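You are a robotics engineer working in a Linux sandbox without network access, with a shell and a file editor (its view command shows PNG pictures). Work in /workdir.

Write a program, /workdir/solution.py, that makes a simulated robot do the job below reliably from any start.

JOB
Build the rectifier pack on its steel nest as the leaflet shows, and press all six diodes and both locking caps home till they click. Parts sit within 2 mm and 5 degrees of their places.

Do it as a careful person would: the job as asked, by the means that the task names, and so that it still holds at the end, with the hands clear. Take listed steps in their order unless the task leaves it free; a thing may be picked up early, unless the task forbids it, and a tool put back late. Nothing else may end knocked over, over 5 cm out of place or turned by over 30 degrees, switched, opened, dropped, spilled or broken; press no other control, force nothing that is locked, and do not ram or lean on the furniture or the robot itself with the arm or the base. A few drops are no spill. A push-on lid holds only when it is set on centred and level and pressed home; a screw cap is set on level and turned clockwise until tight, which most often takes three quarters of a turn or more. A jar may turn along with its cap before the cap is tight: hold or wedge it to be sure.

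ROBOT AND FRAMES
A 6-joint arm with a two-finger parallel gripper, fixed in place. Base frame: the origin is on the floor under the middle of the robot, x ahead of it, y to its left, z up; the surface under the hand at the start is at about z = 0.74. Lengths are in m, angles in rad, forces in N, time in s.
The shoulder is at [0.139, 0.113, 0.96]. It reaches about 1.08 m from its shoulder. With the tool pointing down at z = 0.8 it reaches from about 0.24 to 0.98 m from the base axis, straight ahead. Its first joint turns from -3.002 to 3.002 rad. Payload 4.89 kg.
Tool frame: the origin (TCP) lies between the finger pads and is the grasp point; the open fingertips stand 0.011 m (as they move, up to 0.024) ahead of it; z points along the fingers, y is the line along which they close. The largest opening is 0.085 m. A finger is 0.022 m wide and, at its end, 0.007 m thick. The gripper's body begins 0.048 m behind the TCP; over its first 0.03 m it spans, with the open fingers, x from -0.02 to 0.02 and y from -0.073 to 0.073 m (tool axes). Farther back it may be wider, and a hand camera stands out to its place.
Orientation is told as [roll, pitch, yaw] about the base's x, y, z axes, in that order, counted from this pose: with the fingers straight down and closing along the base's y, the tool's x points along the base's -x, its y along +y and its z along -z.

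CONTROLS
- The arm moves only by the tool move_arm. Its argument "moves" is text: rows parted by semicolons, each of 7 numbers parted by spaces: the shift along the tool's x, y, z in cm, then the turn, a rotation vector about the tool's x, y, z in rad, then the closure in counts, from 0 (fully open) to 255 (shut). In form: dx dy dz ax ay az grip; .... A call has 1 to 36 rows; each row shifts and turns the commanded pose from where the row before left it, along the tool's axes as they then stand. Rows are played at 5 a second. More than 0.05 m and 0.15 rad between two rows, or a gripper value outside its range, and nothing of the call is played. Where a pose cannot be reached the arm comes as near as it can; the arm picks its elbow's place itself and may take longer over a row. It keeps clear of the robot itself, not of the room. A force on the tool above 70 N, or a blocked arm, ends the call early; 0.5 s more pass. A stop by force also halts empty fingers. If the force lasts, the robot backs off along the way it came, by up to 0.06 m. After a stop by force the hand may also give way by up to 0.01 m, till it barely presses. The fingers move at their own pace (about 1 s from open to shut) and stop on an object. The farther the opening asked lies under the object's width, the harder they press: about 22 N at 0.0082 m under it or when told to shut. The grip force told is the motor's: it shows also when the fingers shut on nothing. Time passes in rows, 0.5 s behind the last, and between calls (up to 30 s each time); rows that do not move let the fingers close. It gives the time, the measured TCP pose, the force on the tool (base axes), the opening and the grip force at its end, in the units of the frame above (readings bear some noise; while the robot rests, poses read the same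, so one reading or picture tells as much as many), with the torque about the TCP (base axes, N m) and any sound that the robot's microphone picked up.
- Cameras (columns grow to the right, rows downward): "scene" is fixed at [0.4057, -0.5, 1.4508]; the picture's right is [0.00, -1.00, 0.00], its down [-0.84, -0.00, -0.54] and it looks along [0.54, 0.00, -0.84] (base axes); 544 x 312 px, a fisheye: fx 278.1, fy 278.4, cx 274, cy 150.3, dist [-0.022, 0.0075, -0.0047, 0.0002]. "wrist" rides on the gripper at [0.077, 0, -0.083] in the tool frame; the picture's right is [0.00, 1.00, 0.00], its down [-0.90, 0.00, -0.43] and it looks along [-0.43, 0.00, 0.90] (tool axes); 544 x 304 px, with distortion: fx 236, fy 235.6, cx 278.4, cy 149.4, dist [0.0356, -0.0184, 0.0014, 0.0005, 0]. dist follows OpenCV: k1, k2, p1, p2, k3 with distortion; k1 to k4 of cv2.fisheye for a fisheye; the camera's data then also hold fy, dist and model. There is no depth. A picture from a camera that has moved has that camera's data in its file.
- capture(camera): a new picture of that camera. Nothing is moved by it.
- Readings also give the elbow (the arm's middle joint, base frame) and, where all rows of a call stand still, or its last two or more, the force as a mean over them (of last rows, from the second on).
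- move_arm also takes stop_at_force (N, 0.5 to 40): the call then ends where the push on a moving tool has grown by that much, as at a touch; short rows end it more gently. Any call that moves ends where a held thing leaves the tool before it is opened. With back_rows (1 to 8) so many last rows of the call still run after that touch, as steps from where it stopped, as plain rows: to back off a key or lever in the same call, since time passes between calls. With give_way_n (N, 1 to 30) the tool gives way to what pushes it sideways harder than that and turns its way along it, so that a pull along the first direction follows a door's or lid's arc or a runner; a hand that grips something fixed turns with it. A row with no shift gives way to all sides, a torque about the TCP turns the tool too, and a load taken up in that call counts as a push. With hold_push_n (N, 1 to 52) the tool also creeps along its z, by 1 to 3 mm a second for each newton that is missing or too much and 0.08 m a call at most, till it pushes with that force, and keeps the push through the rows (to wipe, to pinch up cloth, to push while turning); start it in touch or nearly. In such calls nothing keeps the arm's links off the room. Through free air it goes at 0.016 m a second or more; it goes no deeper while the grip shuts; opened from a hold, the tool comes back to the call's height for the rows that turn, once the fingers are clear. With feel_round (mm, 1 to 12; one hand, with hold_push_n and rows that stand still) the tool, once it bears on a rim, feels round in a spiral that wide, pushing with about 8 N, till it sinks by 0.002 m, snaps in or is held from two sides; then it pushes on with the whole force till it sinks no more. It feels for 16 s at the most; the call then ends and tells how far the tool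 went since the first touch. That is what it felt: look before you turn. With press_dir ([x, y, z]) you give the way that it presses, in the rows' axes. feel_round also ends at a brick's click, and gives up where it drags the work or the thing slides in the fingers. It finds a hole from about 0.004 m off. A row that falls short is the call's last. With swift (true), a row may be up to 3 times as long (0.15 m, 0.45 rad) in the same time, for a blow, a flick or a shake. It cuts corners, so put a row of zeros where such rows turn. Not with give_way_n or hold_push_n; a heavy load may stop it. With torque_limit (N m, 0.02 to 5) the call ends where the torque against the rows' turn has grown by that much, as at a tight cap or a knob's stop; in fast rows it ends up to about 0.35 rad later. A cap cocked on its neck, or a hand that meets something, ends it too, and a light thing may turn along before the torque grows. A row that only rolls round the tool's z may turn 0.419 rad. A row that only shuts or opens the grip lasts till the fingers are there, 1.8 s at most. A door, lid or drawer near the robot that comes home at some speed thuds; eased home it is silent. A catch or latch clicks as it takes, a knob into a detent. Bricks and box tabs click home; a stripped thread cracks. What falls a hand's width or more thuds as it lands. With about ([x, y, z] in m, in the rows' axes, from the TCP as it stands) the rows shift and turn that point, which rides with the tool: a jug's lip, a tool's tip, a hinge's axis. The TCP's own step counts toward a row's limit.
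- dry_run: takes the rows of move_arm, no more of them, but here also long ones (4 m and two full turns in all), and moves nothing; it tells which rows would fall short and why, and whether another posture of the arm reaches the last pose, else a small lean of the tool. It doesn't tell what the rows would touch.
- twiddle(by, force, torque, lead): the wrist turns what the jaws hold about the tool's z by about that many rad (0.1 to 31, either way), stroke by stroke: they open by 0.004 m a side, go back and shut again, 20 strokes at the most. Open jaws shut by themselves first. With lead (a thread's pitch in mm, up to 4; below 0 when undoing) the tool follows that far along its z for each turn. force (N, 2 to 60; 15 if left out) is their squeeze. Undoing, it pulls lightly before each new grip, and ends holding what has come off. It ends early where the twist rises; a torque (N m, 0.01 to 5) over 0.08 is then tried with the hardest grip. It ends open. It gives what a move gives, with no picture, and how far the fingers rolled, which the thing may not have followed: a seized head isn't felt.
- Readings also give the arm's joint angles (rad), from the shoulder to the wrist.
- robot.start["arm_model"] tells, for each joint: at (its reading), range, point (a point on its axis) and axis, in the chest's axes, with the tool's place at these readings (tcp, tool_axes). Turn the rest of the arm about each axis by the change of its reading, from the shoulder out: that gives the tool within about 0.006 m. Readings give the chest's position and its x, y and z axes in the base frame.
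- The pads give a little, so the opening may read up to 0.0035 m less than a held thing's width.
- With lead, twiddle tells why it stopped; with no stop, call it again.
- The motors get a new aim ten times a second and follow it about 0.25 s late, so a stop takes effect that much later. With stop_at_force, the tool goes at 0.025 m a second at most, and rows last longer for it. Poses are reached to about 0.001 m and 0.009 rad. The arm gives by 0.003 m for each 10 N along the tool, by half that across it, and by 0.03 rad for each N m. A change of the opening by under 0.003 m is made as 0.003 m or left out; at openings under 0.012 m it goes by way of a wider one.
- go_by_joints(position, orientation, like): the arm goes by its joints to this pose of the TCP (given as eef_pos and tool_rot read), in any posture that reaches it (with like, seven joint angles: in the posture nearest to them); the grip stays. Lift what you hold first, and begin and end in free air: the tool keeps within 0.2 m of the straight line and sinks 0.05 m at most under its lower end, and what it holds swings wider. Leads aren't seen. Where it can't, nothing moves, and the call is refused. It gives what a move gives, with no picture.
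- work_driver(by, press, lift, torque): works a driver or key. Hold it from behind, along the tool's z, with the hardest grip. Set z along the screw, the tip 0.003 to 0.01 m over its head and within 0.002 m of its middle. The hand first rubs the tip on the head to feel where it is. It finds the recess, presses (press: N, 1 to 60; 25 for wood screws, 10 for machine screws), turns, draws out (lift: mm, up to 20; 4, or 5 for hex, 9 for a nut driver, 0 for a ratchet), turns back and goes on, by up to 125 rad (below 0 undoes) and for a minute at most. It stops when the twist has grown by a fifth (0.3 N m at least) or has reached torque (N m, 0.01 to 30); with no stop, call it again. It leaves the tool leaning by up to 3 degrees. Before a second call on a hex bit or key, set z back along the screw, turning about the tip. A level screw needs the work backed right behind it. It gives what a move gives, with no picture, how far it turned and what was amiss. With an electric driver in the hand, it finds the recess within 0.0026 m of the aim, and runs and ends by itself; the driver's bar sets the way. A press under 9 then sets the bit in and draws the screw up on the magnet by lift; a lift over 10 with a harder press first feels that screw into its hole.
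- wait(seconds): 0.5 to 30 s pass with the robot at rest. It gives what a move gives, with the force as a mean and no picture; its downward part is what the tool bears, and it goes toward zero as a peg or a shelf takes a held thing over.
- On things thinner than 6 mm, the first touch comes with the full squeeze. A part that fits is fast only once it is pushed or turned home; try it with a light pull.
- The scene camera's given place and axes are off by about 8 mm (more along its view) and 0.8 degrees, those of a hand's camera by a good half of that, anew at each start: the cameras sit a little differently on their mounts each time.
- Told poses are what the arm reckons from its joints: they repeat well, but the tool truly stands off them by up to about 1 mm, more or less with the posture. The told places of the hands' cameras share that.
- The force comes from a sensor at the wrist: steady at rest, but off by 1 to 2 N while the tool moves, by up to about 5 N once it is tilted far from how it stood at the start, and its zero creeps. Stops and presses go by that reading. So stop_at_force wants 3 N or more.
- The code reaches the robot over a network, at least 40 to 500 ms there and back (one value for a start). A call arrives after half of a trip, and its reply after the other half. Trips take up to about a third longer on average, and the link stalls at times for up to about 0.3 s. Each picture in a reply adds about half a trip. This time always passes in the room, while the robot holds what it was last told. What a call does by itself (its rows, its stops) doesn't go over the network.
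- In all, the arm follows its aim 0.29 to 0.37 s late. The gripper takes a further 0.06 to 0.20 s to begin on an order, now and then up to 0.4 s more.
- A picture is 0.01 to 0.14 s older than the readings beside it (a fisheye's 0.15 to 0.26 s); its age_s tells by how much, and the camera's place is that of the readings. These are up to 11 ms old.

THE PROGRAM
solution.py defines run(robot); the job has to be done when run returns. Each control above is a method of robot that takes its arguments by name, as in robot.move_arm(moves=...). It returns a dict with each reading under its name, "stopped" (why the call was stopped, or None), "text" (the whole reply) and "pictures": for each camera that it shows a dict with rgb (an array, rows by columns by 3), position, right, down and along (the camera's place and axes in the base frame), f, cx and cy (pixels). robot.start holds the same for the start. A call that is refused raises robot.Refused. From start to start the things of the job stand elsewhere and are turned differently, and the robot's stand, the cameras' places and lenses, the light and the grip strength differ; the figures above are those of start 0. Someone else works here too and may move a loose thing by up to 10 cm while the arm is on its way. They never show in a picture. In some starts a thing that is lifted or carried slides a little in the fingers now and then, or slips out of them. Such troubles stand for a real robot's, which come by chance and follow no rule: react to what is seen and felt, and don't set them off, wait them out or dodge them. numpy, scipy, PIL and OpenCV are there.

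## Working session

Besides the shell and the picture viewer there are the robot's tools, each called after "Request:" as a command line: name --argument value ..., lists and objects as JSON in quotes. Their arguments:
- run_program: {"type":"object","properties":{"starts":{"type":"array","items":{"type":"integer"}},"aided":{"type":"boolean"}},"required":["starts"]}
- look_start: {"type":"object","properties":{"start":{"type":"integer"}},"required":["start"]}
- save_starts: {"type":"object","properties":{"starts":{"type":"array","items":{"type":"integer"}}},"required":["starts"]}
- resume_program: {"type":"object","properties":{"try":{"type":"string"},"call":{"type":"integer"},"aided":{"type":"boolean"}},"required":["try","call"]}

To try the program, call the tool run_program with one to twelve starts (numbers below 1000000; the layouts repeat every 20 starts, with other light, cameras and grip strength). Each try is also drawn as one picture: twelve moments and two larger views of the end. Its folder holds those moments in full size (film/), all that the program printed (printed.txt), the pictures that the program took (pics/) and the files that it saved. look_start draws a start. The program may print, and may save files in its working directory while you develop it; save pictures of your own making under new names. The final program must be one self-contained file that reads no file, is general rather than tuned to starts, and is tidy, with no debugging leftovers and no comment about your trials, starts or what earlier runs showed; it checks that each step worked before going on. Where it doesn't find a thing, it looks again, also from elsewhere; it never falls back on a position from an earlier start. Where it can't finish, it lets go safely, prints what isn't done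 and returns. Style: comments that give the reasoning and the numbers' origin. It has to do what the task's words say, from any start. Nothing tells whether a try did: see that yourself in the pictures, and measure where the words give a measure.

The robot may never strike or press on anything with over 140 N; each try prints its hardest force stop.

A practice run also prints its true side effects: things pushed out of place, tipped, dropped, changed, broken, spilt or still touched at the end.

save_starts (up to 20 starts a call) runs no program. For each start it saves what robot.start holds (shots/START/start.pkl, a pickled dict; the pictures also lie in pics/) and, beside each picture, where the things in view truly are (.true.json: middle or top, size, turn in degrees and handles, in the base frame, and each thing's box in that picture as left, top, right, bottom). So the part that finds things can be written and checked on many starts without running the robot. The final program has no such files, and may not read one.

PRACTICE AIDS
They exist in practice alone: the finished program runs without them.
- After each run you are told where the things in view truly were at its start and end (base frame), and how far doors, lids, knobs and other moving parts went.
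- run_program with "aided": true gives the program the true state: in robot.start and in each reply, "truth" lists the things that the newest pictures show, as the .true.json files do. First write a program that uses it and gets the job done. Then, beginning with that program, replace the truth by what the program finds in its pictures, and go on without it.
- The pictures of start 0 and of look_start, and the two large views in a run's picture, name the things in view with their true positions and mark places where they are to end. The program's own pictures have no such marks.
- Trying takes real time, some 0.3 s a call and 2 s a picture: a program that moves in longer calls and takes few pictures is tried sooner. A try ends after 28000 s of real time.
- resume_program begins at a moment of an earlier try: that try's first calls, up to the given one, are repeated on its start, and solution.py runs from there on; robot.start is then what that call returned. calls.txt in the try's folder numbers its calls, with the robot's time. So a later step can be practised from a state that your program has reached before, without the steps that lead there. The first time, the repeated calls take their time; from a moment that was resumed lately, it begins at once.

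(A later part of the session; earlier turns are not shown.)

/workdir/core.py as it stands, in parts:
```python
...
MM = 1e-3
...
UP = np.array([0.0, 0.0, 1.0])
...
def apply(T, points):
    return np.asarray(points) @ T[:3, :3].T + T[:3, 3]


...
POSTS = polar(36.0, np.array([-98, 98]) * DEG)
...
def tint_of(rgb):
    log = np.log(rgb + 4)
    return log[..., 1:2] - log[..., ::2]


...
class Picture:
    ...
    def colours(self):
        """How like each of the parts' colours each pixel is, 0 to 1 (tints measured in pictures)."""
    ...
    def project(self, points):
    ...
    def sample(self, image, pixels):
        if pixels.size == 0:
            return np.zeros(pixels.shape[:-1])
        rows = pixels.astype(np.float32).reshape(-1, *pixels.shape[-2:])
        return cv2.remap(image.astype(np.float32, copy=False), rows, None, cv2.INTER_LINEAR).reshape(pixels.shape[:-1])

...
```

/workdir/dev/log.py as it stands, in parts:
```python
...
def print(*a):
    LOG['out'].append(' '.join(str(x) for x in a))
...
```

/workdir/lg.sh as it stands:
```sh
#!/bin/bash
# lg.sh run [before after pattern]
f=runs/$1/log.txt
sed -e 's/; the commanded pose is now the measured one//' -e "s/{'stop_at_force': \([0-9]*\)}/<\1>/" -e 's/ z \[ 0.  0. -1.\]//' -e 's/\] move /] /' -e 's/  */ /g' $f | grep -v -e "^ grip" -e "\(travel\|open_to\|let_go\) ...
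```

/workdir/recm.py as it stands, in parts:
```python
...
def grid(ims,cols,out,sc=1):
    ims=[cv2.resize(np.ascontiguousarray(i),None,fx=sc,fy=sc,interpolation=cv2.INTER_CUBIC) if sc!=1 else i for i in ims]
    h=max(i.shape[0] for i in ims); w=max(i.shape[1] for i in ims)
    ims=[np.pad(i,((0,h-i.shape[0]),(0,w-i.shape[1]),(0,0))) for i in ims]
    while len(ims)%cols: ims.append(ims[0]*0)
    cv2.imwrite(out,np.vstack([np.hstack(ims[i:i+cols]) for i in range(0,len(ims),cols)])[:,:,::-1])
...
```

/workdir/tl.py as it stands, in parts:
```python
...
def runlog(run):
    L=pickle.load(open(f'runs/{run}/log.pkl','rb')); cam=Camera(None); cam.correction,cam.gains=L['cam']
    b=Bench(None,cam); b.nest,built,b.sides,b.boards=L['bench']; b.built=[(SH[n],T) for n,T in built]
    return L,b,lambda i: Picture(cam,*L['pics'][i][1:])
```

Request:
run_program --starts '[32,33,34,35,36,37,38,39,40,41,42,43]'

```text
start 32: the program ran to its end; ended at 770 s after 363 calls; force stops 0; side effects: none; picture: runs/022_start32/film.png
truly, at the start (base frame, m): large heat sink middle [0.661, 0.271, 0.754], turned 44.0 degrees; lead frame middle [0.809, 0.297, 0.744], turned -143.0 degrees; small heat sink middle [0.859, 0.167, 0.747], turned -106.0 degrees; black diode middle [0.585, 0.031, 0.746], turned 93.0 degrees; black diode middle [0.859, 0.002, 0.746], turned -38.0 degrees; black diode middle [0.59, -0.279, 0.746], turned 163.0 degrees; red diode middle [0.583, 0.104, 0.746], turned -177.0 degrees; red diode middle [0.707, -0.157, 0.746], turned 134.0 degrees; red diode middle [0.546, -0.053, 0.746], turned -93.0 degrees; locking cap middle [0.89, -0.102, 0.746], turned 19.0 degrees; locking cap middle [0.64, 0.004, 0.746], turned 34.0 degrees
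truly, at the end (base frame, m): large heat sink middle [0.747, 0.08, 0.77], turned -90.0 degrees; lead frame middle [0.744, 0.082, 0.766], turned -90.0 degrees; small heat sink middle [0.742, 0.08, 0.777], turned -90.0 degrees; black diode middle [0.779, 0.08, 0.768], turned 111.0 degrees; black diode middle [0.757, 0.123, 0.768], turned 65.0 degrees; black diode middle [0.757, 0.037, 0.768], turned -45.0 degrees; red diode middle [0.745, 0.056, 0.782], turned 109.0 degrees; red diode middle [0.757, 0.08, 0.782], turned 106.0 degrees; red diode middle [0.745, 0.104, 0.782], turned 91.0 degrees; locking cap middle [0.722, 0.044, 0.782], turned 27.0 degrees; locking cap middle [0.722, 0.116, 0.782], turned 44.0 degrees; rectifier leaflet middle [1.028, 0.012, 0.873], turned -93.0 degrees; bearing carton middle [0.752, 0.405, 0.748], turned -85.0 degrees; regulator carton middle [0.637, 0.405, 0.75], turned -4.0 degrees; brush carton middle [0.847, 0.49, 0.748], turned -98.0 degrees; brown mailer right inner wall middle [0.683, 0.512, 0.741], turned to 0.0 degrees (shut 90.0, open 0.0)
truly, parts that move: brown mailer right inner wall turns from 90 (shut) to 0 (open) degrees: 0 at the start, 0 to 0 on the way, 0 at the end; brown mailer right wall top turns from 90 (shut) to 0 (open) degrees: 0 at the start, 0 to 0 on the way, 0 at the end; brown mailer right back ear turns from 90 (shut) to 0 (open) degrees: 0 at the start, 0 to 0 on the way, 0 at the end; brown mailer right outer wall turns from 90 (shut) to 0 (open) degrees: -0 at the start, -0 to -0 on the way, -0 at the end; brown mailer right lid wing turns from 90 (shut) to 0 (open) degrees: 0 at the start, 0 to 0 on the way, 0 at the end; brown mailer right front ear turns from 90 (shut) to 0 (open) degrees: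 -0 at the start, -0 to -0 on the way, -0 at the end; brown mailer front wall turns from 90 (shut) to 0 (open) degrees: 0 at the start, 0 to 0 on the way, 0 at the end; brown mailer back wall turns from 90 (shut) to 0 (open) degrees: -0 at the start, -0 to -0 on the way, -0 at the end
real s 763 cpu 63 pics 66 left 0 [] []

start 33: the program ran to its end; ended at 873 s after 399 calls; force stops 0; side effects: none; picture: runs/022_start33/film.png
truly, at the start (base frame, m): large heat sink middle [0.509, 0.283, 0.754], turned 30.0 degrees; lead frame middle [0.653, 0.282, 0.744], turned -93.0 degrees; small heat sink middle [0.761, 0.31, 0.747], turned -70.0 degrees; black diode middle [0.478, -0.201, 0.746], turned 37.0 degrees; black diode middle [0.529, 0.134, 0.746], turned -5.0 degrees; black diode middle [0.721, 0.06, 0.746], turned 167.0 degrees; red diode middle [0.773, 0.035, 0.746], turned 90.0 degrees; red diode middle [0.73, -0.072, 0.746], turned -68.0 degrees; red diode middle [0.671, -0.024, 0.746], turned 116.0 degrees; locking cap middle [0.575, 0.124, 0.746], turned -179.0 degrees; locking cap middle [0.744, 0.097, 0.746], turned -127.0 degrees; regulator carton middle [0.537, 0.455, 0.75], turned -4.0 degrees; bearing carton middle [0.652, 0.455, 0.748], turned -85.0 degrees; rectifier leaflet middle [0.934, 0.165, 0.873], turned -88.0 degrees
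truly, at the end (base frame, m): large heat sink middle [0.647, 0.13, 0.77], turned -90.0 degrees; lead frame middle [0.644, 0.132, 0.766], turned -90.0 degrees; small heat sink middle [0.641, 0.131, 0.777], turned -90.0 degrees; black diode middle [0.657, 0.173, 0.768], turned 64.0 degrees; black diode middle [0.679, 0.13, 0.768], turned -49.0 degrees; black diode middle [0.657, 0.088, 0.768], turned 139.0 degrees; red diode middle [0.644, 0.107, 0.782], turned 104.0 degrees; red diode middle [0.644, 0.154, 0.782], turned 100.0 degrees; red diode middle [0.657, 0.131, 0.782], turned -14.0 degrees; locking cap middle [0.622, 0.166, 0.782], turned -147.0 degrees; locking cap middle [0.622, 0.095, 0.782], turned -119.0 degrees; rectifier leaflet middle [0.934, 0.165, 0.873], turned -88.0 degrees; bearing carton middle [0.652, 0.455, 0.748], turned -85.0 degrees; regulator carton middle [0.537, 0.455, 0.75], turned -4.0 degrees; brush carton middle [0.747, 0.54, 0.748], turned -98.0 degrees; brown mailer right inner wall middle [0.583, 0.562, 0.741], turned to 0.0 degrees (shut 90.0, open 0.0)
truly, parts that move: brown mailer right inner wall turns from 90 (shut) to 0 (open) degrees: 0 at the start, 0 to 0 on the way, 0 at the end; brown mailer right wall top turns from 90 (shut) to 0 (open) degrees: 0 at the start, 0 to 0 on the way, 0 at the end; brown mailer right outer wall turns from 90 (shut) to 0 (open) degrees: -0 at the start, -0 to -0 on the way, -0 at the end; brown mailer right front ear turns from 90 (shut) to 0 (open) degrees: -0 at the start, -0 to -0 on the way, -0 at the end; brown mailer right back ear turns from 90 (shut) to 0 (open) degrees: 0 at the start, 0 to 0 on the way, 0 at the end; brown mailer right lid wing turns from 90 (shut) to 0 (open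) degrees: 0 at the start, 0 to 0 on the way, 0 at the end
real s 819 cpu 65 pics 72 left 0 ['the fingers missed the black diode', 'the red diode slid in the fingers', 'row 8: the held thing left the tool'] []

start 34: the program ran to its end; ended at 792 s after 342 calls; force stops 0; side effects: none; picture: runs/022_start34/film.png
truly, at the start (base frame, m): large heat sink middle [0.545, 0.034, 0.754], turned -86.0 degrees; lead frame middle [0.676, 0.242, 0.744], turned -109.0 degrees; small heat sink middle [0.792, 0.085, 0.747], turned 65.0 degrees; black diode middle [0.764, -0.237, 0.746], turned 78.0 degrees; black diode middle [0.641, -0.078, 0.746], turned 55.0 degrees; black diode middle [0.708, -0.158, 0.746], turned 12.0 degrees; red diode middle [0.778, 0.178, 0.746], turned -159.0 degrees; red diode middle [0.515, -0.091, 0.746], turned 159.0 degrees; red diode middle [0.824, 0.005, 0.746], turned -130.0 degrees; locking cap middle [0.732, -0.201, 0.746], turned 27.0 degrees; regulator carton middle [0.587, 0.355, 0.75], turned -4.0 degrees; bearing carton middle [0.702, 0.355, 0.748], turned -85.0 degrees; brown mailer right inner wall middle [0.633, 0.462, 0.741], turned to 0.0 degrees (shut 90.0, open 0.0); brown mailer right front ear middle [0.543, 0.55, 0.741], turned to -0.0 degrees (shut 90.0, open 0.0); brown mailer right wall top middle [0.633, 0.499, 0.741], turned to 0.0 degrees (shut 90.0, open 0.0)
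truly, at the end (base frame, m): large heat sink middle [0.697, 0.03, 0.77], turned -90.0 degrees; lead frame middle [0.694, 0.032, 0.766], turned -90.0 degrees; small heat sink middle [0.691, 0.03, 0.777], turned -89.0 degrees; black diode middle [0.707, 0.073, 0.768], turned 75.0 degrees; black diode middle [0.707, -0.013, 0.768], turned 81.0 degrees; black diode middle [0.729, 0.03, 0.768], turned 12.0 degrees; red diode middle [0.694, 0.006, 0.782], turned 113.0 degrees; red diode middle [0.694, 0.054, 0.782], turned 75.0 degrees; red diode middle [0.706, 0.03, 0.782], turned 16.0 degrees; locking cap middle [0.672, -0.006, 0.782], turned 34.0 degrees; locking cap middle [0.672, 0.066, 0.782], turned 54.0 degrees; rectifier leaflet middle [0.988, -0.034, 0.873], turned -97.0 degrees; bearing carton middle [0.702, 0.355, 0.748], turned -85.0 degrees; regulator carton middle [0.587, 0.355, 0.75], turned -4.0 degrees; brush carton middle [0.797, 0.44, 0.748], turned -98.0 degrees; brown mailer right inner wall middle [0.633, 0.462, 0.741], turned to 0.0 degrees (shut 90.0, open 0.0)
truly, parts that move: brown mailer right inner wall turns from 90 (shut) to 0 (open) degrees: 0 at the start, 0 to 0 on the way, 0 at the end; brown mailer right front ear turns from 90 (shut) to 0 (open) degrees: -0 at the start, -0 to -0 on the way, -0 at the end; brown mailer right wall top turns from 90 (shut) to 0 (open) degrees: 0 at the start, 0 to 0 on the way, 0 at the end; brown mailer right back ear turns from 90 (shut) to 0 (open) degrees: 0 at the start, 0 to 0 on the way, 0 at the end; brown mailer right outer wall turns from 90 (shut) to 0 (open) degrees: -0 at the start, -0 to -0 on the way, -0 at the end; brown mailer right lid wing turns from 90 (shut) to 0 (open) degrees: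 0 at the start, 0 to 0 on the way, 0 at the end
real s 781 cpu 59 pics 62 left 0 [] []

start 35: the program ran to its end; ended at 704 s after 344 calls; force stops 0; side effects: none; picture: runs/022_start35/film.png
truly, at the start (base frame, m): large heat sink middle [0.386, -0.623, 0.754], turned 5.0 degrees; lead frame middle [0.365, -0.745, 0.744], turned 150.0 degrees; small heat sink middle [0.338, -0.862, 0.747], turned -9.0 degrees; black diode middle [0.269, -0.648, 0.746], turned 33.0 degrees; black diode middle [0.217, -0.593, 0.746], turned 42.0 degrees; locking cap middle [0.218, -0.638, 0.746], turned 78.0 degrees; regulator carton middle [0.505, -0.637, 0.75], turned -94.0 degrees
truly, at the end (base frame, m): large heat sink middle [0.18, -0.747, 0.77], turned -180.0 degrees; lead frame middle [0.182, -0.743, 0.766], turned -180.0 degrees; small heat sink middle [0.18, -0.741, 0.777], turned -180.0 degrees; black diode middle [0.223, -0.757, 0.768], turned -21.0 degrees; black diode middle [0.138, -0.757, 0.768], turned 17.0 degrees; black diode middle [0.18, -0.779, 0.768], turned -91.0 degrees; red diode middle [0.204, -0.744, 0.782], turned -13.0 degrees; red diode middle [0.18, -0.756, 0.782], turned 38.0 degrees; red diode middle [0.157, -0.744, 0.782], turned 20.0 degrees; locking cap middle [0.216, -0.722, 0.782], turned 84.0 degrees; locking cap middle [0.145, -0.722, 0.782], turned -118.0 degrees; bearing carton middle [0.505, -0.752, 0.748], turned -175.0 degrees; regulator carton middle [0.505, -0.637, 0.75], turned -94.0 degrees; rectifier leaflet middle [0.251, -1.068, 0.873], turned 171.0 degrees; brush carton middle [0.59, -0.847, 0.748], turned 172.0 degrees; brown mailer right inner wall middle [0.612, -0.683, 0.741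], turned to 0.0 degrees (shut 90.0, open 0.0)
truly, parts that move: brown mailer right inner wall turns from 90 (shut) to 0 (open) degrees: 0 at the start, 0 to 0 on the way, 0 at the end; brown mailer right wall top turns from 90 (shut) to 0 (open) degrees: 0 at the start, 0 to 0 on the way, 0 at the end; brown mailer right outer wall turns from 90 (shut) to 0 (open) degrees: -0 at the start, -0 to -0 on the way, -0 at the end; brown mailer right front ear turns from 90 (shut) to 0 (open) degrees: -0 at the start, -0 to -0 on the way, -0 at the end; brown mailer right back ear turns from 90 (shut) to 0 (open) degrees: 0 at the start, 0 to 0 on the way, 0 at the end; brown mailer right lid wing turns from 90 (shut) to 0 (open) degrees: 0 at the start, 0 to 0 on the way, 0 at the end; brown mailer front wall turns from 90 (shut) to 0 (open) degrees: 0 at the start, 0 to 0 on the way, 0 at the end
real s 734 cpu 59 pics 62 left 0 [] []

start 36: the program ran to its end; ended at 708 s after 333 calls; force stops 0; side effects: none; picture: runs/022_start36/film.png
truly, at the start (base frame, m): large heat sink middle [0.576, 0.013, 0.754], turned -133.0 degrees; lead frame middle [0.615, 0.211, 0.744], turned -31.0 degrees; small heat sink middle [0.831, 0.032, 0.747], turned 169.0 degrees; black diode middle [0.634, 0.13, 0.746], turned -61.0 degrees; black diode middle [0.779, -0.138, 0.746], turned -48.0 degrees; black diode middle [0.633, -0.099, 0.746], turned -144.0 degrees; red diode middle [0.607, -0.159, 0.746], turned -41.0 degrees; red diode middle [0.516, -0.136, 0.746], turned 36.0 degrees; red diode middle [0.785, -0.038, 0.746], turned 175.0 degrees; locking cap middle [0.647, -0.235, 0.746], turned -137.0 degrees; regulator carton middle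 [0.587, 0.355, 0.75], turned -4.0 degrees; bearing carton middle [0.702, 0.355, 0.748], turned -85.0 degrees
truly, at the end (base frame, m): large heat sink middle [0.697, 0.03, 0.77], turned -90.0 degrees; lead frame middle [0.694, 0.031, 0.766], turned -90.0 degrees; small heat sink middle [0.691, 0.029, 0.777], turned -90.0 degrees; black diode middle [0.729, 0.03, 0.768], turned 109.0 degrees; black diode middle [0.707, 0.072, 0.768], turned 59.0 degrees; black diode middle [0.707, -0.013, 0.768], turned 109.0 degrees; red diode middle [0.694, 0.005, 0.782], turned 81.0 degrees; red diode middle [0.694, 0.053, 0.782], turned 78.0 degrees; red diode middle [0.706, 0.029, 0.782], turned 12.0 degrees; locking cap middle [0.672, 0.065, 0.782], turned -129.0 degrees; locking cap middle [0.672, -0.006, 0.782], turned 47.0 degrees; rectifier leaflet middle [0.994, 0.023, 0.873], turned -91.0 degrees; bearing carton middle [0.702, 0.355, 0.748], turned -85.0 degrees; regulator carton middle [0.587, 0.355, 0.75], turned -4.0 degrees; brush carton middle [0.797, 0.44, 0.748], turned -98.0 degrees
truly, parts that move: brown mailer right inner wall turns from 90 (shut) to 0 (open) degrees: 0 at the start, 0 to 0 on the way, 0 at the end; brown mailer right wall top turns from 90 (shut) to 0 (open) degrees: 0 at the start, 0 to 0 on the way, 0 at the end; brown mailer right outer wall turns from 90 (shut) to 0 (open) degrees: -0 at the start, -0 to -0 on the way, -0 at the end; brown mailer right back ear turns from 90 (shut) to 0 (open) degrees: 0 at the start, 0 to 0 on the way, 0 at the end
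real s 714 cpu 56 pics 63 left 0 [] []

start 37: the program ran to its end; ended at 692 s after 335 calls; force stops 0; side effects: none; picture: runs/022_start37/film.png
truly, at the start (base frame, m): large heat sink middle [0.558, 0.129, 0.754], turned -170.0 degrees; lead frame middle [0.697, 0.216, 0.744], turned -86.0 degrees; small heat sink middle [0.808, 0.18, 0.747], turned -25.0 degrees; black diode middle [0.753, -0.095, 0.746], turned -175.0 degrees; black diode middle [0.569, -0.208, 0.746], turned 37.0 degrees; black diode middle [0.762, -0.128, 0.746], turned 97.0 degrees; red diode middle [0.814, -0.036, 0.746], turned -96.0 degrees; red diode middle [0.647, -0.153, 0.746], turned -44.0 degrees; red diode middle [0.562, -0.042, 0.746], turned 80.0 degrees; locking cap middle [0.586, -0.075, 0.746], turned 95.0 degrees; locking cap middle [0.572, -0.261, 0.746], turned 178.0 degrees
truly, at the end (base frame, m): large heat sink middle [0.697, 0.03, 0.77], turned -90.0 degrees; lead frame middle [0.693, 0.031, 0.766], turned -90.0 degrees; small heat sink middle [0.691, 0.03, 0.777], turned -90.0 degrees; black diode middle [0.707, 0.072, 0.768], turned 44.0 degrees; black diode middle [0.707, -0.013, 0.768], turned 113.0 degrees; black diode middle [0.729, 0.03, 0.768], turned 104.0 degrees; red diode middle [0.694, 0.053, 0.782], turned 41.0 degrees; red diode middle [0.707, 0.03, 0.782], turned 105.0 degrees; red diode middle [0.694, 0.006, 0.782], turned 108.0 degrees; locking cap middle [0.672, -0.006, 0.782], turned 105.0 degrees; locking cap middle [0.672, 0.065, 0.782], turned -175.0 degrees; bearing carton middle [0.702, 0.355, 0.748], turned -85.0 degrees; regulator carton middle [0.587, 0.355, 0.75], turned -4.0 degrees; rectifier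 leaflet middle [1.029, 0.057, 0.873], turned -98.0 degrees; brush carton middle [0.797, 0.44, 0.748], turned -98.0 degrees; brown mailer right inner wall middle [0.633, 0.462, 0.741], turned to 0.0 degrees (shut 90.0, open 0.0)
truly, parts that move: brown mailer right inner wall turns from 90 (shut) to 0 (open) degrees: 0 at the start, 0 to 0 on the way, 0 at the end; brown mailer right wall top turns from 90 (shut) to 0 (open) degrees: 0 at the start, 0 to 0 on the way, 0 at the end; brown mailer right back ear turns from 90 (shut) to 0 (open) degrees: 0 at the start, 0 to 0 on the way, 0 at the end; brown mailer right outer wall turns from 90 (shut) to 0 (open) degrees: -0 at the start, -0 to -0 on the way, -0 at the end; brown mailer right front ear turns from 90 (shut) to 0 (open) degrees: -0 at the start, -0 to -0 on the way, -0 at the end; brown mailer right lid wing turns from 90 (shut) to 0 (open) degrees: 0 at the start, 0 to 0 on the way, 0 at the end
real s 704 cpu 62 pics 62 left 0 [] []

start 38: the program ran to its end; ended at 668 s after 342 calls; force stops 0; side effects: none; picture: runs/022_start38/film.png
truly, at the start (base frame, m): large heat sink middle [0.608, 0.275, 0.754], turned -86.0 degrees; lead frame middle [0.761, 0.218, 0.744], turned -113.0 degrees; small heat sink middle [0.868, 0.357, 0.747], turned -175.0 degrees; black diode middle [0.845, 0.07, 0.746], turned 128.0 degrees; black diode middle [0.642, -0.182, 0.746], turned 169.0 degrees; red diode middle [0.749, -0.217, 0.746], turned -24.0 degrees; red diode middle [0.615, 0.076, 0.746], turned -83.0 degrees; red diode middle [0.735, -0.162, 0.746], turned -112.0 degrees; locking cap middle [0.86, -0.014, 0.746], turned -32.0 degrees; locking cap middle [0.57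, 0.072, 0.746], turned 102.0 degrees; regulator carton middle [0.637, 0.405, 0.75], turned -4.0 degrees; bearing carton middle [0.752, 0.405, 0.748], turned -85.0 degrees
truly, at the end (base frame, m): large heat sink middle [0.747, 0.08, 0.77], turned -90.0 degrees; lead frame middle [0.744, 0.081, 0.766], turned -91.0 degrees; small heat sink middle [0.741, 0.079, 0.777], turned -91.0 degrees; black diode middle [0.757, 0.122, 0.768], turned 75.0 degrees; black diode middle [0.779, 0.08, 0.768], turned 106.0 degrees; black diode middle [0.757, 0.037, 0.768], turned 76.0 degrees; red diode middle [0.756, 0.079, 0.782], turned 101.0 degrees; red diode middle [0.744, 0.103, 0.782], turned 77.0 degrees; red diode middle [0.743, 0.056, 0.782], turned 108.0 degrees; locking cap middle [0.722, 0.044, 0.782], turned -25.0 degrees; locking cap middle [0.722, 0.115, 0.782], turned 107.0 degrees; rectifier leaflet middle [0.993, 0.023, 0.873], turned -87.0 degrees; bearing carton middle [0.752, 0.405, 0.748], turned -85.0 degrees; regulator carton middle [0.637, 0.405, 0.75], turned -4.0 degrees; brush carton middle [0.847, 0.49, 0.748], turned -98.0 degrees; brown mailer right inner wall middle [0.683, 0.512, 0.741], turned to 0.0 degrees (shut 90.0, open 0.0)
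truly, parts that move: brown mailer right inner wall turns from 90 (shut) to 0 (open) degrees: 0 at the start, 0 to 0 on the way, 0 at the end; brown mailer right wall top turns from 90 (shut) to 0 (open) degrees: 0 at the start, 0 to 0 on the way, 0 at the end; brown mailer right outer wall turns from 90 (shut) to 0 (open) degrees: -0 at the start, -0 to -0 on the way, -0 at the end; brown mailer right front ear turns from 90 (shut) to 0 (open) degrees: -0 at the start, -0 to -0 on the way, -0 at the end; brown mailer right back ear turns from 90 (shut) to 0 (open) degrees: 0 at the start, 0 to 0 on the way, 0 at the end; brown mailer right lid wing turns from 90 (shut) to 0 (open) degrees: 0 at the start, 0 to 0 on the way, 0 at the end; brown mailer lid turns from 90 (shut) to 0 (open) degrees: -0 at the start, -0 to -0 on the way, -0 at the end
real s 690 cpu 58 pics 61 left 0 [] []

start 39: the program ran to its end; ended at 768 s after 382 calls; force stops 0; side effects: none; picture: runs/022_start39/film.png
truly, at the start (base frame, m): large heat sink middle [0.624, 0.195, 0.754], turned 77.0 degrees; lead frame middle [0.783, 0.268, 0.744], turned 170.0 degrees; small heat sink middle [0.816, 0.369, 0.747], turned -8.0 degrees; black diode middle [0.61, -0.182, 0.746], turned 108.0 degrees; black diode middle [0.749, -0.042, 0.746], turned -130.0 degrees; red diode middle [0.817, 0.158, 0.746], turned -105.0 degrees; red diode middle [0.702, -0.089, 0.746], turned 164.0 degrees; locking cap middle [0.712, -0.04, 0.746], turned -90.0 degrees; locking cap middle [0.588, -0.046, 0.746], turned -174.0 degrees
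truly, at the end (base frame, m): large heat sink middle [0.747, 0.13, 0.77], turned -90.0 degrees; lead frame middle [0.744, 0.131, 0.766], turned -90.0 degrees; small heat sink middle [0.741, 0.13, 0.777], turned -90.0 degrees; black diode middle [0.757, 0.088, 0.768], turned 138.0 degrees; black diode middle [0.779, 0.13, 0.768], turned 15.0 degrees; black diode middle [0.757, 0.173, 0.768], turned 77.0 degrees; red diode middle [0.744, 0.107, 0.782], turned 139.0 degrees; red diode middle [0.744, 0.154, 0.782], turned 70.0 degrees; red diode middle [0.757, 0.13, 0.782], turned 105.0 degrees; locking cap middle [0.722, 0.095, 0.782], turned -85.0 degrees; locking cap middle [0.722, 0.166, 0.782], turned -164.0 degrees; rectifier leaflet middle [0.993, 0.012, 0.873], turned -87.0 degrees; bearing carton middle [0.752, 0.455, 0.748], turned -85.0 degrees; regulator carton middle [0.637, 0.455, 0.75], turned -4.0 degrees; brush carton middle [0.847, 0.54, 0.748], turned -98.0 degrees
truly, parts that move: brown mailer right inner wall turns from 90 (shut) to 0 (open) degrees: 0 at the start, 0 to 0 on the way, 0 at the end; brown mailer right wall top turns from 90 (shut) to 0 (open) degrees: 0 at the start, 0 to 0 on the way, 0 at the end; brown mailer right back ear turns from 90 (shut) to 0 (open) degrees: 0 at the start, 0 to 0 on the way, 0 at the end; brown mailer right outer wall turns from 90 (shut) to 0 (open) degrees: -0 at the start, -0 to -0 on the way, -0 at the end; brown mailer right lid wing turns from 90 (shut) to 0 (open) degrees: 0 at the start, 0 to 0 on the way, 0 at the end; brown mailer lid turns from 90 (shut) to 0 (open) degrees: -0 at the start, -0 to -0 on the way, -0 at the end; brown mailer tuck flap turns from 90 (shut) to 0 (open) degrees: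 -0 at the start, -0 to -0 on the way, -0 at the end
real s 768 cpu 67 pics 65 left 0 [] []

start 40: the program ran to its end; ended at 786 s after 348 calls; force stops 0; side effects: none; picture: runs/022_start40/film.png
truly, at the start (base frame, m): large heat sink middle [0.531, -0.284, 0.754], turned -166.0 degrees; lead frame middle [0.703, -0.299, 0.744], turned -153.0 degrees; small heat sink middle [0.749, -0.397, 0.747], turned -146.0 degrees; black diode middle [0.477, -0.53, 0.746], turned 153.0 degrees; black diode middle [0.44, -0.414, 0.746], turned -168.0 degrees; red diode middle [0.664, -0.53, 0.746], turned 90.0 degrees; red diode middle [0.348, -0.485, 0.746], turned -35.0 degrees; locking cap middle [0.555, -0.544, 0.746], turned 0.0 degrees; locking cap middle [0.409, -0.485, 0.746], turned 107.0 degrees; regulator carton middle [0.702, -0.128, 0.75], turned -49.0 degrees; bearing carton middle [0.783, -0.21, 0.748], turned -130.0 degrees
truly, at the end (base frame, m): large heat sink middle [0.55, -0.436, 0.77], turned -135.0 degrees; lead frame middle [0.548, -0.432, 0.766], turned -135.0 degrees; small heat sink middle [0.545, -0.432, 0.777], turned -135.0 degrees; black diode middle [0.572, -0.459, 0.768], turned 86.0 degrees; black diode middle [0.587, -0.413, 0.768], turned 20.0 degrees; black diode middle [0.527, -0.473, 0.768], turned 63.0 degrees; red diode middle [0.564, -0.418, 0.782], turned 25.0 degrees; red diode middle [0.556, -0.443, 0.782], turned 56.0 degrees; red diode middle [0.53, -0.451, 0.782], turned 64.0 degrees; locking cap middle [0.507, -0.444, 0.782], turned 8.0 degrees; locking cap middle [0.557, -0.393, 0.782], turned 115.0 degrees; bearing carton middle [0.783, -0.21, 0.748], turned -130.0 degrees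; regulator carton middle [0.702, -0.128, 0.75], turned -49.0 degrees; rectifier leaflet middle [0.711, -0.726, 0.873], turned -133.0 degrees; brush carton middle [0.91, -0.217, 0.748], turned -143.0 degrees
truly, parts that move: brown mailer right inner wall turns from 90 (shut) to 0 (open) degrees: 0 at the start, 0 to 0 on the way, 0 at the end; brown mailer right wall top turns from 90 (shut) to 0 (open) degrees: 0 at the start, 0 to 0 on the way, 0 at the end; brown mailer right back ear turns from 90 (shut) to 0 (open) degrees: 0 at the start, 0 to 0 on the way, 0 at the end; brown mailer right outer wall turns from 90 (shut) to 0 (open) degrees: -0 at the start, -0 to -0 on the way, -0 at the end; brown mailer right front ear turns from 90 (shut) to 0 (open) degrees: -0 at the start, -0 to -0 on the way, -0 at the end; brown mailer right lid wing turns from 90 (shut) to 0 (open) degrees: 0 at the start, 0 to 0 on the way, 0 at the end; brown mailer back wall turns from 90 (shut) to 0 (open) degrees: -0 at the start, -0 to -0 on the way, -0 at the end
real s 768 cpu 62 pics 65 left 0 ["the black diode doesn't sit in its place", 'the fingers missed the black diode'] []

start 41: the program ran to its end; ended at 1774 s after 900 calls; force stops 0; side effects: none; picture: runs/022_start41/film.png
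truly, at the start (base frame, m): large heat sink middle [0.661, 0.18, 0.754], turned -105.0 degrees; lead frame middle [0.694, 0.328, 0.744], turned -164.0 degrees; small heat sink middle [0.82, 0.299, 0.747], turned -132.0 degrees; black diode middle [0.743, 0.228, 0.746], turned -84.0 degrees; black diode middle [0.637, -0.026, 0.746], turned -55.0 degrees; black diode middle [0.765, -0.031, 0.746], turned -136.0 degrees; red diode middle [0.856, -0.09, 0.746], turned -59.0 degrees; red diode middle [0.787, -0.132, 0.746], turned -13.0 degrees; red diode middle [0.718, -0.077, 0.746], turned -85.0 degrees; locking cap middle [0.633, -0.071, 0.746], turned -94.0 degrees; locking cap middle [0.713, -0.13, 0.746], turned 79.0 degrees
truly, at the end (base frame, m): large heat sink middle [0.797, 0.13, 0.77], turned -90.0 degrees; lead frame middle [0.793, 0.132, 0.766], turned -90.0 degrees; small heat sink middle [0.791, 0.129, 0.777], turned -90.0 degrees; black diode middle [0.829, 0.13, 0.768], turned 165.0 degrees; black diode middle [0.807, 0.087, 0.768], turned 109.0 degrees; black diode middle [0.807, 0.172, 0.768], turned 71.0 degrees; red diode middle [0.794, 0.153, 0.782], turned 100.0 degrees; red diode middle [0.806, 0.129, 0.782], turned 105.0 degrees; red diode middle [0.794, 0.106, 0.782], turned 109.0 degrees; locking cap middle [0.772, 0.165, 0.784], turned 28.0 degrees; locking cap middle [0.772, 0.094, 0.782], turned 88.0 degrees; rectifier leaflet middle [1.096, 0.028, 0.873], turned -104.0 degrees; bearing carton middle [0.802, 0.455, 0.748], turned -85.0 degrees
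truly, parts that move: brown mailer right inner wall turns from 90 (shut) to 0 (open) degrees: 0 at the start, 0 to 0 on the way, 0 at the end; brown mailer right wall top turns from 90 (shut) to 0 (open) degrees: 0 at the start, 0 to 0 on the way, 0 at the end; brown mailer right outer wall turns from 90 (shut) to 0 (open) degrees: -0 at the start, -0 to -0 on the way, -0 at the end; brown mailer right back ear turns from 90 (shut) to 0 (open) degrees: 0 at the start, 0 to 0 on the way, 0 at the end; brown mailer right lid wing turns from 90 (shut) to 0 (open) degrees: 0 at the start, 0 to 0 on the way, 0 at the end; brown mailer right front ear turns from 90 (shut) to 0 (open) degrees: -0 at the start, -0 to -0 on the way, -0 at the end; brown mailer front wall turns from 90 (shut) to 0 (open) degrees: 0 at the start, 0 to 0 on the way, 0 at the end; brown mailer back wall turns from 90 (shut) to 0 (open) degrees: -0 at the start, -0 to -0 on the way, -0 at the end
real s 1613 cpu 301 pics 195 left 1 ["the locking cap doesn't sit in its place", "the locking cap doesn't sit in its place", "the locking cap doesn't sit in its place", "the locking cap doesn't sit in its place", "the locking cap doesn't sit in its place", "the locking cap doesn't sit in its place", "the locking cap doesn't sit in its place", "the locking cap doesn't sit in its place", "the locking cap doesn't sit in its place", "the locking cap doesn't sit in its place", "the locking cap doesn't sit in its place", "the locking cap doesn't sit in its place", 'no loose locking cap is to be seen', "the locking cap doesn't sit in its place", "the locking cap doesn't sit in its place", "the locking cap doesn't sit in its place"] ['Stopping: the locking cap could not be fitted. Not fitted: locking cap.']

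start 42: the program ran to its end; ended at 749 s after 358 calls; force stops 0; side effects: none; picture: runs/022_start42/film.png
truly, at the start (base frame, m): large heat sink middle [0.689, 0.168, 0.754], turned 11.0 degrees; lead frame middle [0.633, 0.016, 0.744], turned 135.0 degrees; small heat sink middle [0.876, 0.181, 0.747], turned -178.0 degrees; black diode middle [0.71, -0.21, 0.746], turned -55.0 degrees; black diode middle [0.902, 0.068, 0.746], turned -175.0 degrees; black diode middle [0.582, -0.088, 0.746], turned -171.0 degrees; red diode middle [0.696, -0.285, 0.746], turned 148.0 degrees; red diode middle [0.721, -0.156, 0.746], turned -50.0 degrees; red diode middle [0.665, -0.166, 0.746], turned -29.0 degrees; locking cap middle [0.915, -0.056, 0.746], turned 6.0 degrees; locking cap middle [0.945, -0.285, 0.746], turned -173.0 degrees
truly, at the end (base frame, m): large heat sink middle [0.747, -0.02, 0.77], turned -90.0 degrees; lead frame middle [0.744, -0.019, 0.766], turned -90.0 degrees; small heat sink middle [0.741, -0.021, 0.777], turned -90.0 degrees; black diode middle [0.757, -0.063, 0.768], turned 84.0 degrees; black diode middle [0.757, 0.022, 0.768], turned 55.0 degrees; black diode middle [0.779, -0.02, 0.768], turned -15.0 degrees; red diode middle [0.744, 0.003, 0.782], turned -165.0 degrees; red diode middle [0.757, -0.021, 0.782], turned -13.0 degrees; red diode middle [0.744, -0.044, 0.782], turned 109.0 degrees; locking cap middle [0.722, -0.056, 0.782], turned 12.0 degrees; locking cap middle [0.722, 0.015, 0.782], turned -162.0 degrees; bearing carton middle [0.752, 0.305, 0.748], turned -85.0 degrees; regulator carton middle [0.637, 0.305, 0.75], turned -4.0 degrees; rectifier leaflet middle [1.08, -0.008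, 0.873], turned -96.0 degrees; brush carton middle [0.847, 0.39, 0.748], turned -98.0 degrees
truly, parts that move: brown mailer right inner wall turns from 90 (shut) to 0 (open) degrees: 0 at the start, 0 to 0 on the way, 0 at the end; brown mailer right wall top turns from 90 (shut) to 0 (open) degrees: 0 at the start, 0 to 0 on the way, 0 at the end; brown mailer right back ear turns from 90 (shut) to 0 (open) degrees: 0 at the start, 0 to 0 on the way, 0 at the end; brown mailer right outer wall turns from 90 (shut) to 0 (open) degrees: -0 at the start, -0 to -0 on the way, -0 at the end; brown mailer right lid wing turns from 90 (shut) to 0 (open) degrees: 0 at the start, 0 to 0 on the way, 0 at the end; brown mailer back wall turns from 90 (shut) to 0 (open) degrees: -0 at the start, -0 to -0 on the way, -0 at the end
real s 754 cpu 64 pics 65 left 0 [] []

start 43: the program ran to its end; ended at 941 s after 383 calls; force stops 0; side effects: none; picture: runs/022_start43/film.png
truly, at the start (base frame, m): large heat sink middle [0.663, 0.079, 0.754], turned 87.0 degrees; lead frame middle [0.661, 0.286, 0.744], turned -172.0 degrees; small heat sink middle [0.835, 0.211, 0.747], turned 133.0 degrees; black diode middle [0.683, -0.131, 0.746], turned -39.0 degrees; red diode middle [0.717, -0.058, 0.746], turned -126.0 degrees; regulator carton middle [0.687, 0.405, 0.75], turned -4.0 degrees; brown mailer right front ear middle [0.643, 0.6, 0.741], turned to -0.0 degrees (shut 90.0, open 0.0); brown mailer right inner wall middle [0.733, 0.512, 0.741], turned to 0.0 degrees (shut 90.0, open 0.0)
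truly, at the end (base frame, m): large heat sink middle [0.797, 0.08, 0.77], turned -90.0 degrees; lead frame middle [0.794, 0.082, 0.766], turned -90.0 degrees; small heat sink middle [0.791, 0.08, 0.777], turned -90.0 degrees; black diode middle [0.807, 0.122, 0.768], turned 42.0 degrees; black diode middle [0.829, 0.08, 0.768], turned -14.0 degrees; black diode middle [0.807, 0.037, 0.768], turned 137.0 degrees; red diode middle [0.794, 0.104, 0.782], turned 40.0 degrees; red diode middle [0.794, 0.056, 0.782], turned 79.0 degrees; red diode middle [0.806, 0.08, 0.782], turned 130.0 degrees; locking cap middle [0.772, 0.115, 0.782], turned -21.0 degrees; locking cap middle [0.772, 0.044, 0.782], turned 36.0 degrees; rectifier leaflet middle [1.078, 0.133, 0.873], turned -90.0 degrees; bearing carton middle [0.802, 0.405, 0.748], turned -85.0 degrees; regulator carton middle [0.687, 0.405, 0.75], turned -4.0 degrees; brush carton middle [0.897, 0.49, 0.748], turned -98.0 degrees; brown mailer right inner wall middle [0.733, 0.512, 0.741], turned to 0.0 degrees (shut 90.0, open 0.0)
truly, parts that move: brown mailer right front ear turns from 90 (shut) to 0 (open) degrees: -0 at the start, -0 to -0 on the way, -0 at the end; brown mailer right inner wall turns from 90 (shut) to 0 (open) degrees: 0 at the start, 0 to 0 on the way, 0 at the end; brown mailer right wall top turns from 90 (shut) to 0 (open) degrees: 0 at the start, 0 to 0 on the way, 0 at the end; brown mailer right outer wall turns from 90 (shut) to 0 (open) degrees: -0 at the start, -0 to -0 on the way, -0 at the end; brown mailer right back ear turns from 90 (shut) to 0 (open) degrees: 0 at the start, 0 to 0 on the way, 0 at the end; brown mailer right lid wing turns from 90 (shut) to 0 (open) degrees: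 0 at the start, 0 to 0 on the way, 0 at the end; brown mailer front wall turns from 90 (shut) to 0 (open) degrees: 0 at the start, 0 to 0 on the way, 0 at the end
real s 881 cpu 79 pics 69 left 0 ['row 4: the held thing left the tool'] []
```

```bash
cd /workdir && ./lg.sh 022_start41 42 36 "Trying" | head -100
```

```text
[324] finish/press/feel <26> tips [17.5 23.7 45.1] gap 1.7 1N F [-0.2 -0.3 3.2] stopped in row 22: TOUCH ['heard: snap']
 press True
[329] pic 58 approach
 found locking cap 0.97 [-144.4 -200.5 0. ] yaw -0.0 z [0. 0. 1.]
 found locking cap 1.08 [ -64.8 -260.2 0. ] yaw -0.0 z [0. 0. 1.]
 take locking cap shift [ -68.2 -258.2 25.6] yaw 150.0 open 25.0 cost 1.10
[331] take/feel <5> tips [ -68.2 -258.5 1.7] gap 24.8 0N F [ 0.8 -0.2 0. ] 
[333] take tips [ -68.3 -258. 61.8] gap 13.9 33N F [ 0.7 -0.1 -0.3] 
[335] lay_aside/set_down/feel <8> tips [-103.5 -8.4 14.7] gap 13.9 33N F [ 0.9 -0.4 0.2] 
[336] lay_aside/set_down/feel <3> tips [-103.6 -8.2 1.1] gap 13.9 33N F [ 1.1 -0.4 -0.1] stopped in row 19: TOUCH 
[341] pic 59 approach
 found locking cap 1.07 [-144.4 -200.5 0. ] yaw 0.9 z [0. 0. 1.]
 found locking cap 1.03 [-100.2 -10.3 0. ] yaw 0.0 z [0. 0. 1.]
 take locking cap put [-100.2 -10.3 30.3] yaw 165.0 open 25.0 cost 0.00
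[343] take/feel <5> tips [-100.4 -10.6 6.7] gap 24.8 0N F [ 1. -0.4 0.4] 
[345] pic 60 take
 held locking cap moved [-0.2 -0.18 0. ] [-0. 0. 0.] agree 0.80 like 0.98
[346] take tips [-100.2 -10.3 62.3] gap 13.9 35N F [ 0.7 -0.2 -0.7] 
[348] pic 61 put/sight
 held locking cap moved [0.01 0.03 0. ] [0. 0. 0.] agree 0.78 like 0.96
 sight [ -5.3 -35.7 36. ] yaw -8.0 z [0. 0. 1.]
[349] put tips [ -5.1 -35.3 67.8] gap 13.9 35N F [ 0.3 0.1 -0.1] 
[350] put/feel <8> tips [ -5.3 -35.5 44.6] gap 13.9 34N F [ 0.5 -0.4 0.4] 
[355] pic 62 look_at_pack
 sits 1.0
[357] finish/press/feel <4> tips [ -6.2 -35.1 50.7] gap 5.4 0N F [ 1.1 -0.2 0.5] 
[358] finish/press/feel <26> tips [ -5.6 -35.1 48.2] gap 4.8 1N F [-0.7 0.2 3.8] stopped in row 22: TOUCH ['heard: snap']
 press True
[363] pic 63 approach
 found locking cap 1.08 [-144.4 -200.6 0. ] yaw -0.0 z [0. 0. 1.]
 take locking cap put [-144.4 -200.6 30.3] yaw -180.0 open 25.0 cost 0.00
[365] take/feel <5> tips [-144.3 -201.1 6.3] gap 24.8 0N F [0.7 0. 0.1] 
[367] pic 64 take
 held locking cap moved [-0.72 -0.13 0. ] [ 0. -0. 0.] agree 0.88 like 1.00
[368] take tips [-144.5 -201.1 62.5] gap 13.9 33N F [ 1.1 -0.2 -0.7] 
[370] pic 65 put/sight
 held locking cap moved [-0.02 -0.02 0. ] [-0. -0. -0.] agree 0.78 like 0.85
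 sight [-5.2 35.6 36. ] yaw 8.1 z [ 0. -0. 1.]
[371] put tips [-5.8 35.3 66.7] gap 13.9 34N F [ 0.7 -0.3 0.1] 
[372] put/feel <8> tips [-5.9 35.4 44. ] gap 13.9 33N F [0.9 0. 0.4] 
[377] pic 66 look_at_pack
 sits 0.0
Trying again: the locking cap doesn't sit in its place
[379] pic 67 recover/look_at_pack
 sits 0.0
[381] pic 68 recover/look_round
[383] pic 69 recover/look_round
 free locking cap 0.71 [-5.4 35.2 37.7] yaw -0.2 z [-0.02 0.04 1. ]
 free locking cap 0.71 [-5.4 35.2 37.7] yaw -0.2 z [-0.02 0.03 1. ]
 take locking cap shift [-9.5 35.4 63. ] yaw -180.0 open 25.3 cost 1.17
[386] recover/retrieve/take/feel <5> tips [-9.2 35.5 39.1] gap 25.5 0N F [ 0.7 -0.3 0.5] 
[388] recover/retrieve/take tips [-9.7 35.7 62. ] gap 13.9 36N F [ 0.7 -0.4 -0.7] 
[390] ver/retrieve/lay_aside/set_down/feel <8> tips [-103.9 -0. 15.5] gap 13.9 37N F [ 0.9 -0.6 0.3] 
[391] ver/retrieve/lay_aside/set_down/feel <3> tips [-103.6 -0. 1. ] gap 13.9 36N F [ 0.2 -0.5 3.4] 
[396] pic 70 approach
 found locking cap 0.89 [-99.9 -0.1 0. ] yaw 0.0 z [0. 0. 1.]
 take locking cap put [-99.9 -0.1 30.3] yaw -180.0 open 25.0 cost 0.00
[398] take/feel <5> tips [-100.2 -0.5 6.1] gap 24.8 0N F [ 0.9 -0.3 0.3] 
[400] pic 71 take
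 held locking cap moved [0.08 0.04 0. ] [ 0. 0. -0.] agree 0.81 like 1.00
[401] take tips [-99.5 -0.3 62.4] gap 13.9 38N F [ 1. -0.5 -0.4] 
[403] pic 72 put/sight
 held locking cap moved [-0.02 0.04 0. ] [ 0. 0. -0.] agree 0.71 like 0.87
 sight [-5.6 35.5 36. ] yaw 8.3 z [-0. 0. 1.]
[404] put tips [-4.9 35.8 66.7] gap 13.9 38N F [ 0.8 -0.3 -0.3] 
[405] put/feel <8> tips [-5. 35.7 44. ] gap 13.9 38N F [ 0.9 -0.6 0.1] 
[410] pic 73 look_at_pack
 sits 0.0
Trying again: the locking cap doesn't sit in its place
[412] pic 74 recover/look_at_pack
 sits 0.0
[414] pic 75 recover/look_round
[416] pic 76 recover/look_round
 free locking cap 0.71 [-5. 35.4 37.4] yaw -0.1 z [-0.02 0.04 1. ]
 take locking cap shift [-9.2 35.6 62.8] yaw -180.0 open 25.3 cost 1.17
[419] recover/retrieve/take/feel <5> tips [-8.9 34.5 39. ] gap 25.5 0N F [ 0.8 -0.6 0.4] 
[421] recover/retrieve/take tips [-8.9 34.5 62.2] gap 13.6 37N F [ 1.1 -0.6 -0.5] 
[423] ver/retrieve/lay_aside/set_down/feel <8> tips [-104.4 -1.2 15.7] gap 13.6 37N F [ 0.9 -1. 0.1] 
[424] ver/retrieve/lay_aside/set_down/feel <3> tips [-104.4 -1.1 1.1] gap 13.6 37N F [ 0.6 -0.6 1.3] 
[429] pic 77 approach
 found locking cap 0.91 [-100.1 -1.2 0. ] yaw 0.0 z [0. 0. 1.]
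 take locking cap put [-100.1 -1.2 30.3] yaw -180.0 open 25.0 cost 0.00
[431] take/feel <5> tips [-99.5 -1.3 6.3] gap 24.8 0N F [ 0.9 -0.6 0.1] 
[433] pic 78 take
 held locking cap moved [ 0.15 -0.02 0. ] [ 0. -0. -0.] agree 0.80 like 1.00
[434] take tips [-100.2 -1.3 61.7] gap 13.6 33N F [ 0.8 -0.4 -0.4] 
[436] pic 79 put/sight
 held locking cap moved [-0.06 0.09 0. ] [-0. -0. -0.] agree 0.66 like 0.87
 sight [-5.6 35.4 36. ] yaw 8.1 z [-0. 0. 1.]
[437] put tips [-4.5 36. 66.5] gap 13.6 33N F [ 0.8 -0.7 0.3] 
[438] put/feel <8> tips [-4.8 35.7 44. ] gap 13.6 34N F [ 0.8 -0.5 0.2] 
[443] pic 80 look_at_pack
 sits 0.0
Trying again: the locking cap doesn't sit in its place
[445] pic 81 recover/look_at_pack
 sits 0.0
[447] pic 82 recover/look_round
[449] pic 83 recover/look_round
 free locking cap 0.70 [-5.5 35.4 37.5] yaw 30.1 z [-0. 0.02 1. ]
 free locking cap 0.28 [ 1.1 32.5 33.1] yaw 18.3 z [-0.83 -0.24 -0.51]
```

```bash
cd /workdir && cat > t_m.py <<'E'
from tl import *
L,b,P=runlog('022_start41'); ims=[]
for i in (57,62,66,68,72):
    p=P(i); u,v=p.project(apply(b.nest,[0.01,0,0.04])); u,v=int(u),int(v)
    def c(im): return cv2.resize(im[max(v-60,0):v+60,u-110:u+110],(440,240),interpolation=cv2.INTER_NEAREST)
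    t=tint_of(p.soft)
    ims+=[c(p.data['rgb']),c(np.dstack([(p.colours['cream']*255).astype(np.uint8)]*3)),c(np.dstack([np.clip(t[...,1]*600+60,0,255).astype(np.uint8)]*3))]
    for post in POSTS:
        px=p.project(apply(b.nest,post*MM+np.outer(np.arange(38,45)*MM,UP)))
        print(i,p.sample(t[...,0],px),p.sample(t[...,1],px),p.data['rgb'][int(px[3,1]),int(px[3,0])])
print(L['cam'][1])
recm.grid(ims,3,'v/a.png')
E
python3 t_m.py
```

```text
57 [-0.11 -0.11 -0.11 -0.11 -0.11 -0.1  -0.1 ] [0.65 0.66 0.66 0.66 0.65 0.65 0.63] [152 133  61]
57 [-0.11 -0.11 -0.11 -0.11 -0.11 -0.11 -0.1 ] [0.67 0.66 0.64 0.64 0.63 0.62 0.62] [158 139  69]
62 [0.01 0.01 0.01 0.01 0.01 0.01 0.01] [0.11 0.11 0.11 0.11 0.11 0.11 0.11] [215 213 177]
62 [-0.11 -0.11 -0.11 -0.11 -0.11 -0.11 -0.1 ] [0.66 0.65 0.64 0.64 0.63 0.62 0.62] [146 128  61]
66 [0.01 0.01 0.01 0.01 0.01 0.01 0.01] [0.11 0.11 0.11 0.11 0.11 0.1  0.1 ] [233 230 191]
66 [0.03 0.03 0.03 0.03 0.03 0.03 0.03] [0.06 0.06 0.06 0.05 0.05 0.05 0.05] [237 240 211]
68 [0.01 0.01 0.02 0.02 0.02 0.02 0.02] [0.12 0.1  0.09 0.08 0.08 0.09 0.1 ] [241 240 206]
68 [0.04 0.04 0.03 0.03 0.03 0.03 0.03] [0.03 0.03 0.04 0.05 0.06 0.07 0.07] [236 239 210]
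72 [0.03 0.03 0.03 0.02 0.02 0.01 0.01] [0.05 0.04 0.05 0.07 0.08 0.1  0.11] [227 227 197]
72 [-0.11 -0.11 -0.11 -0.11 -0.1  -0.1  -0.09] [0.57 0.58 0.59 0.6  0.6  0.58 0.54] [154 135  61]
[0.98 1.   1.08]
```

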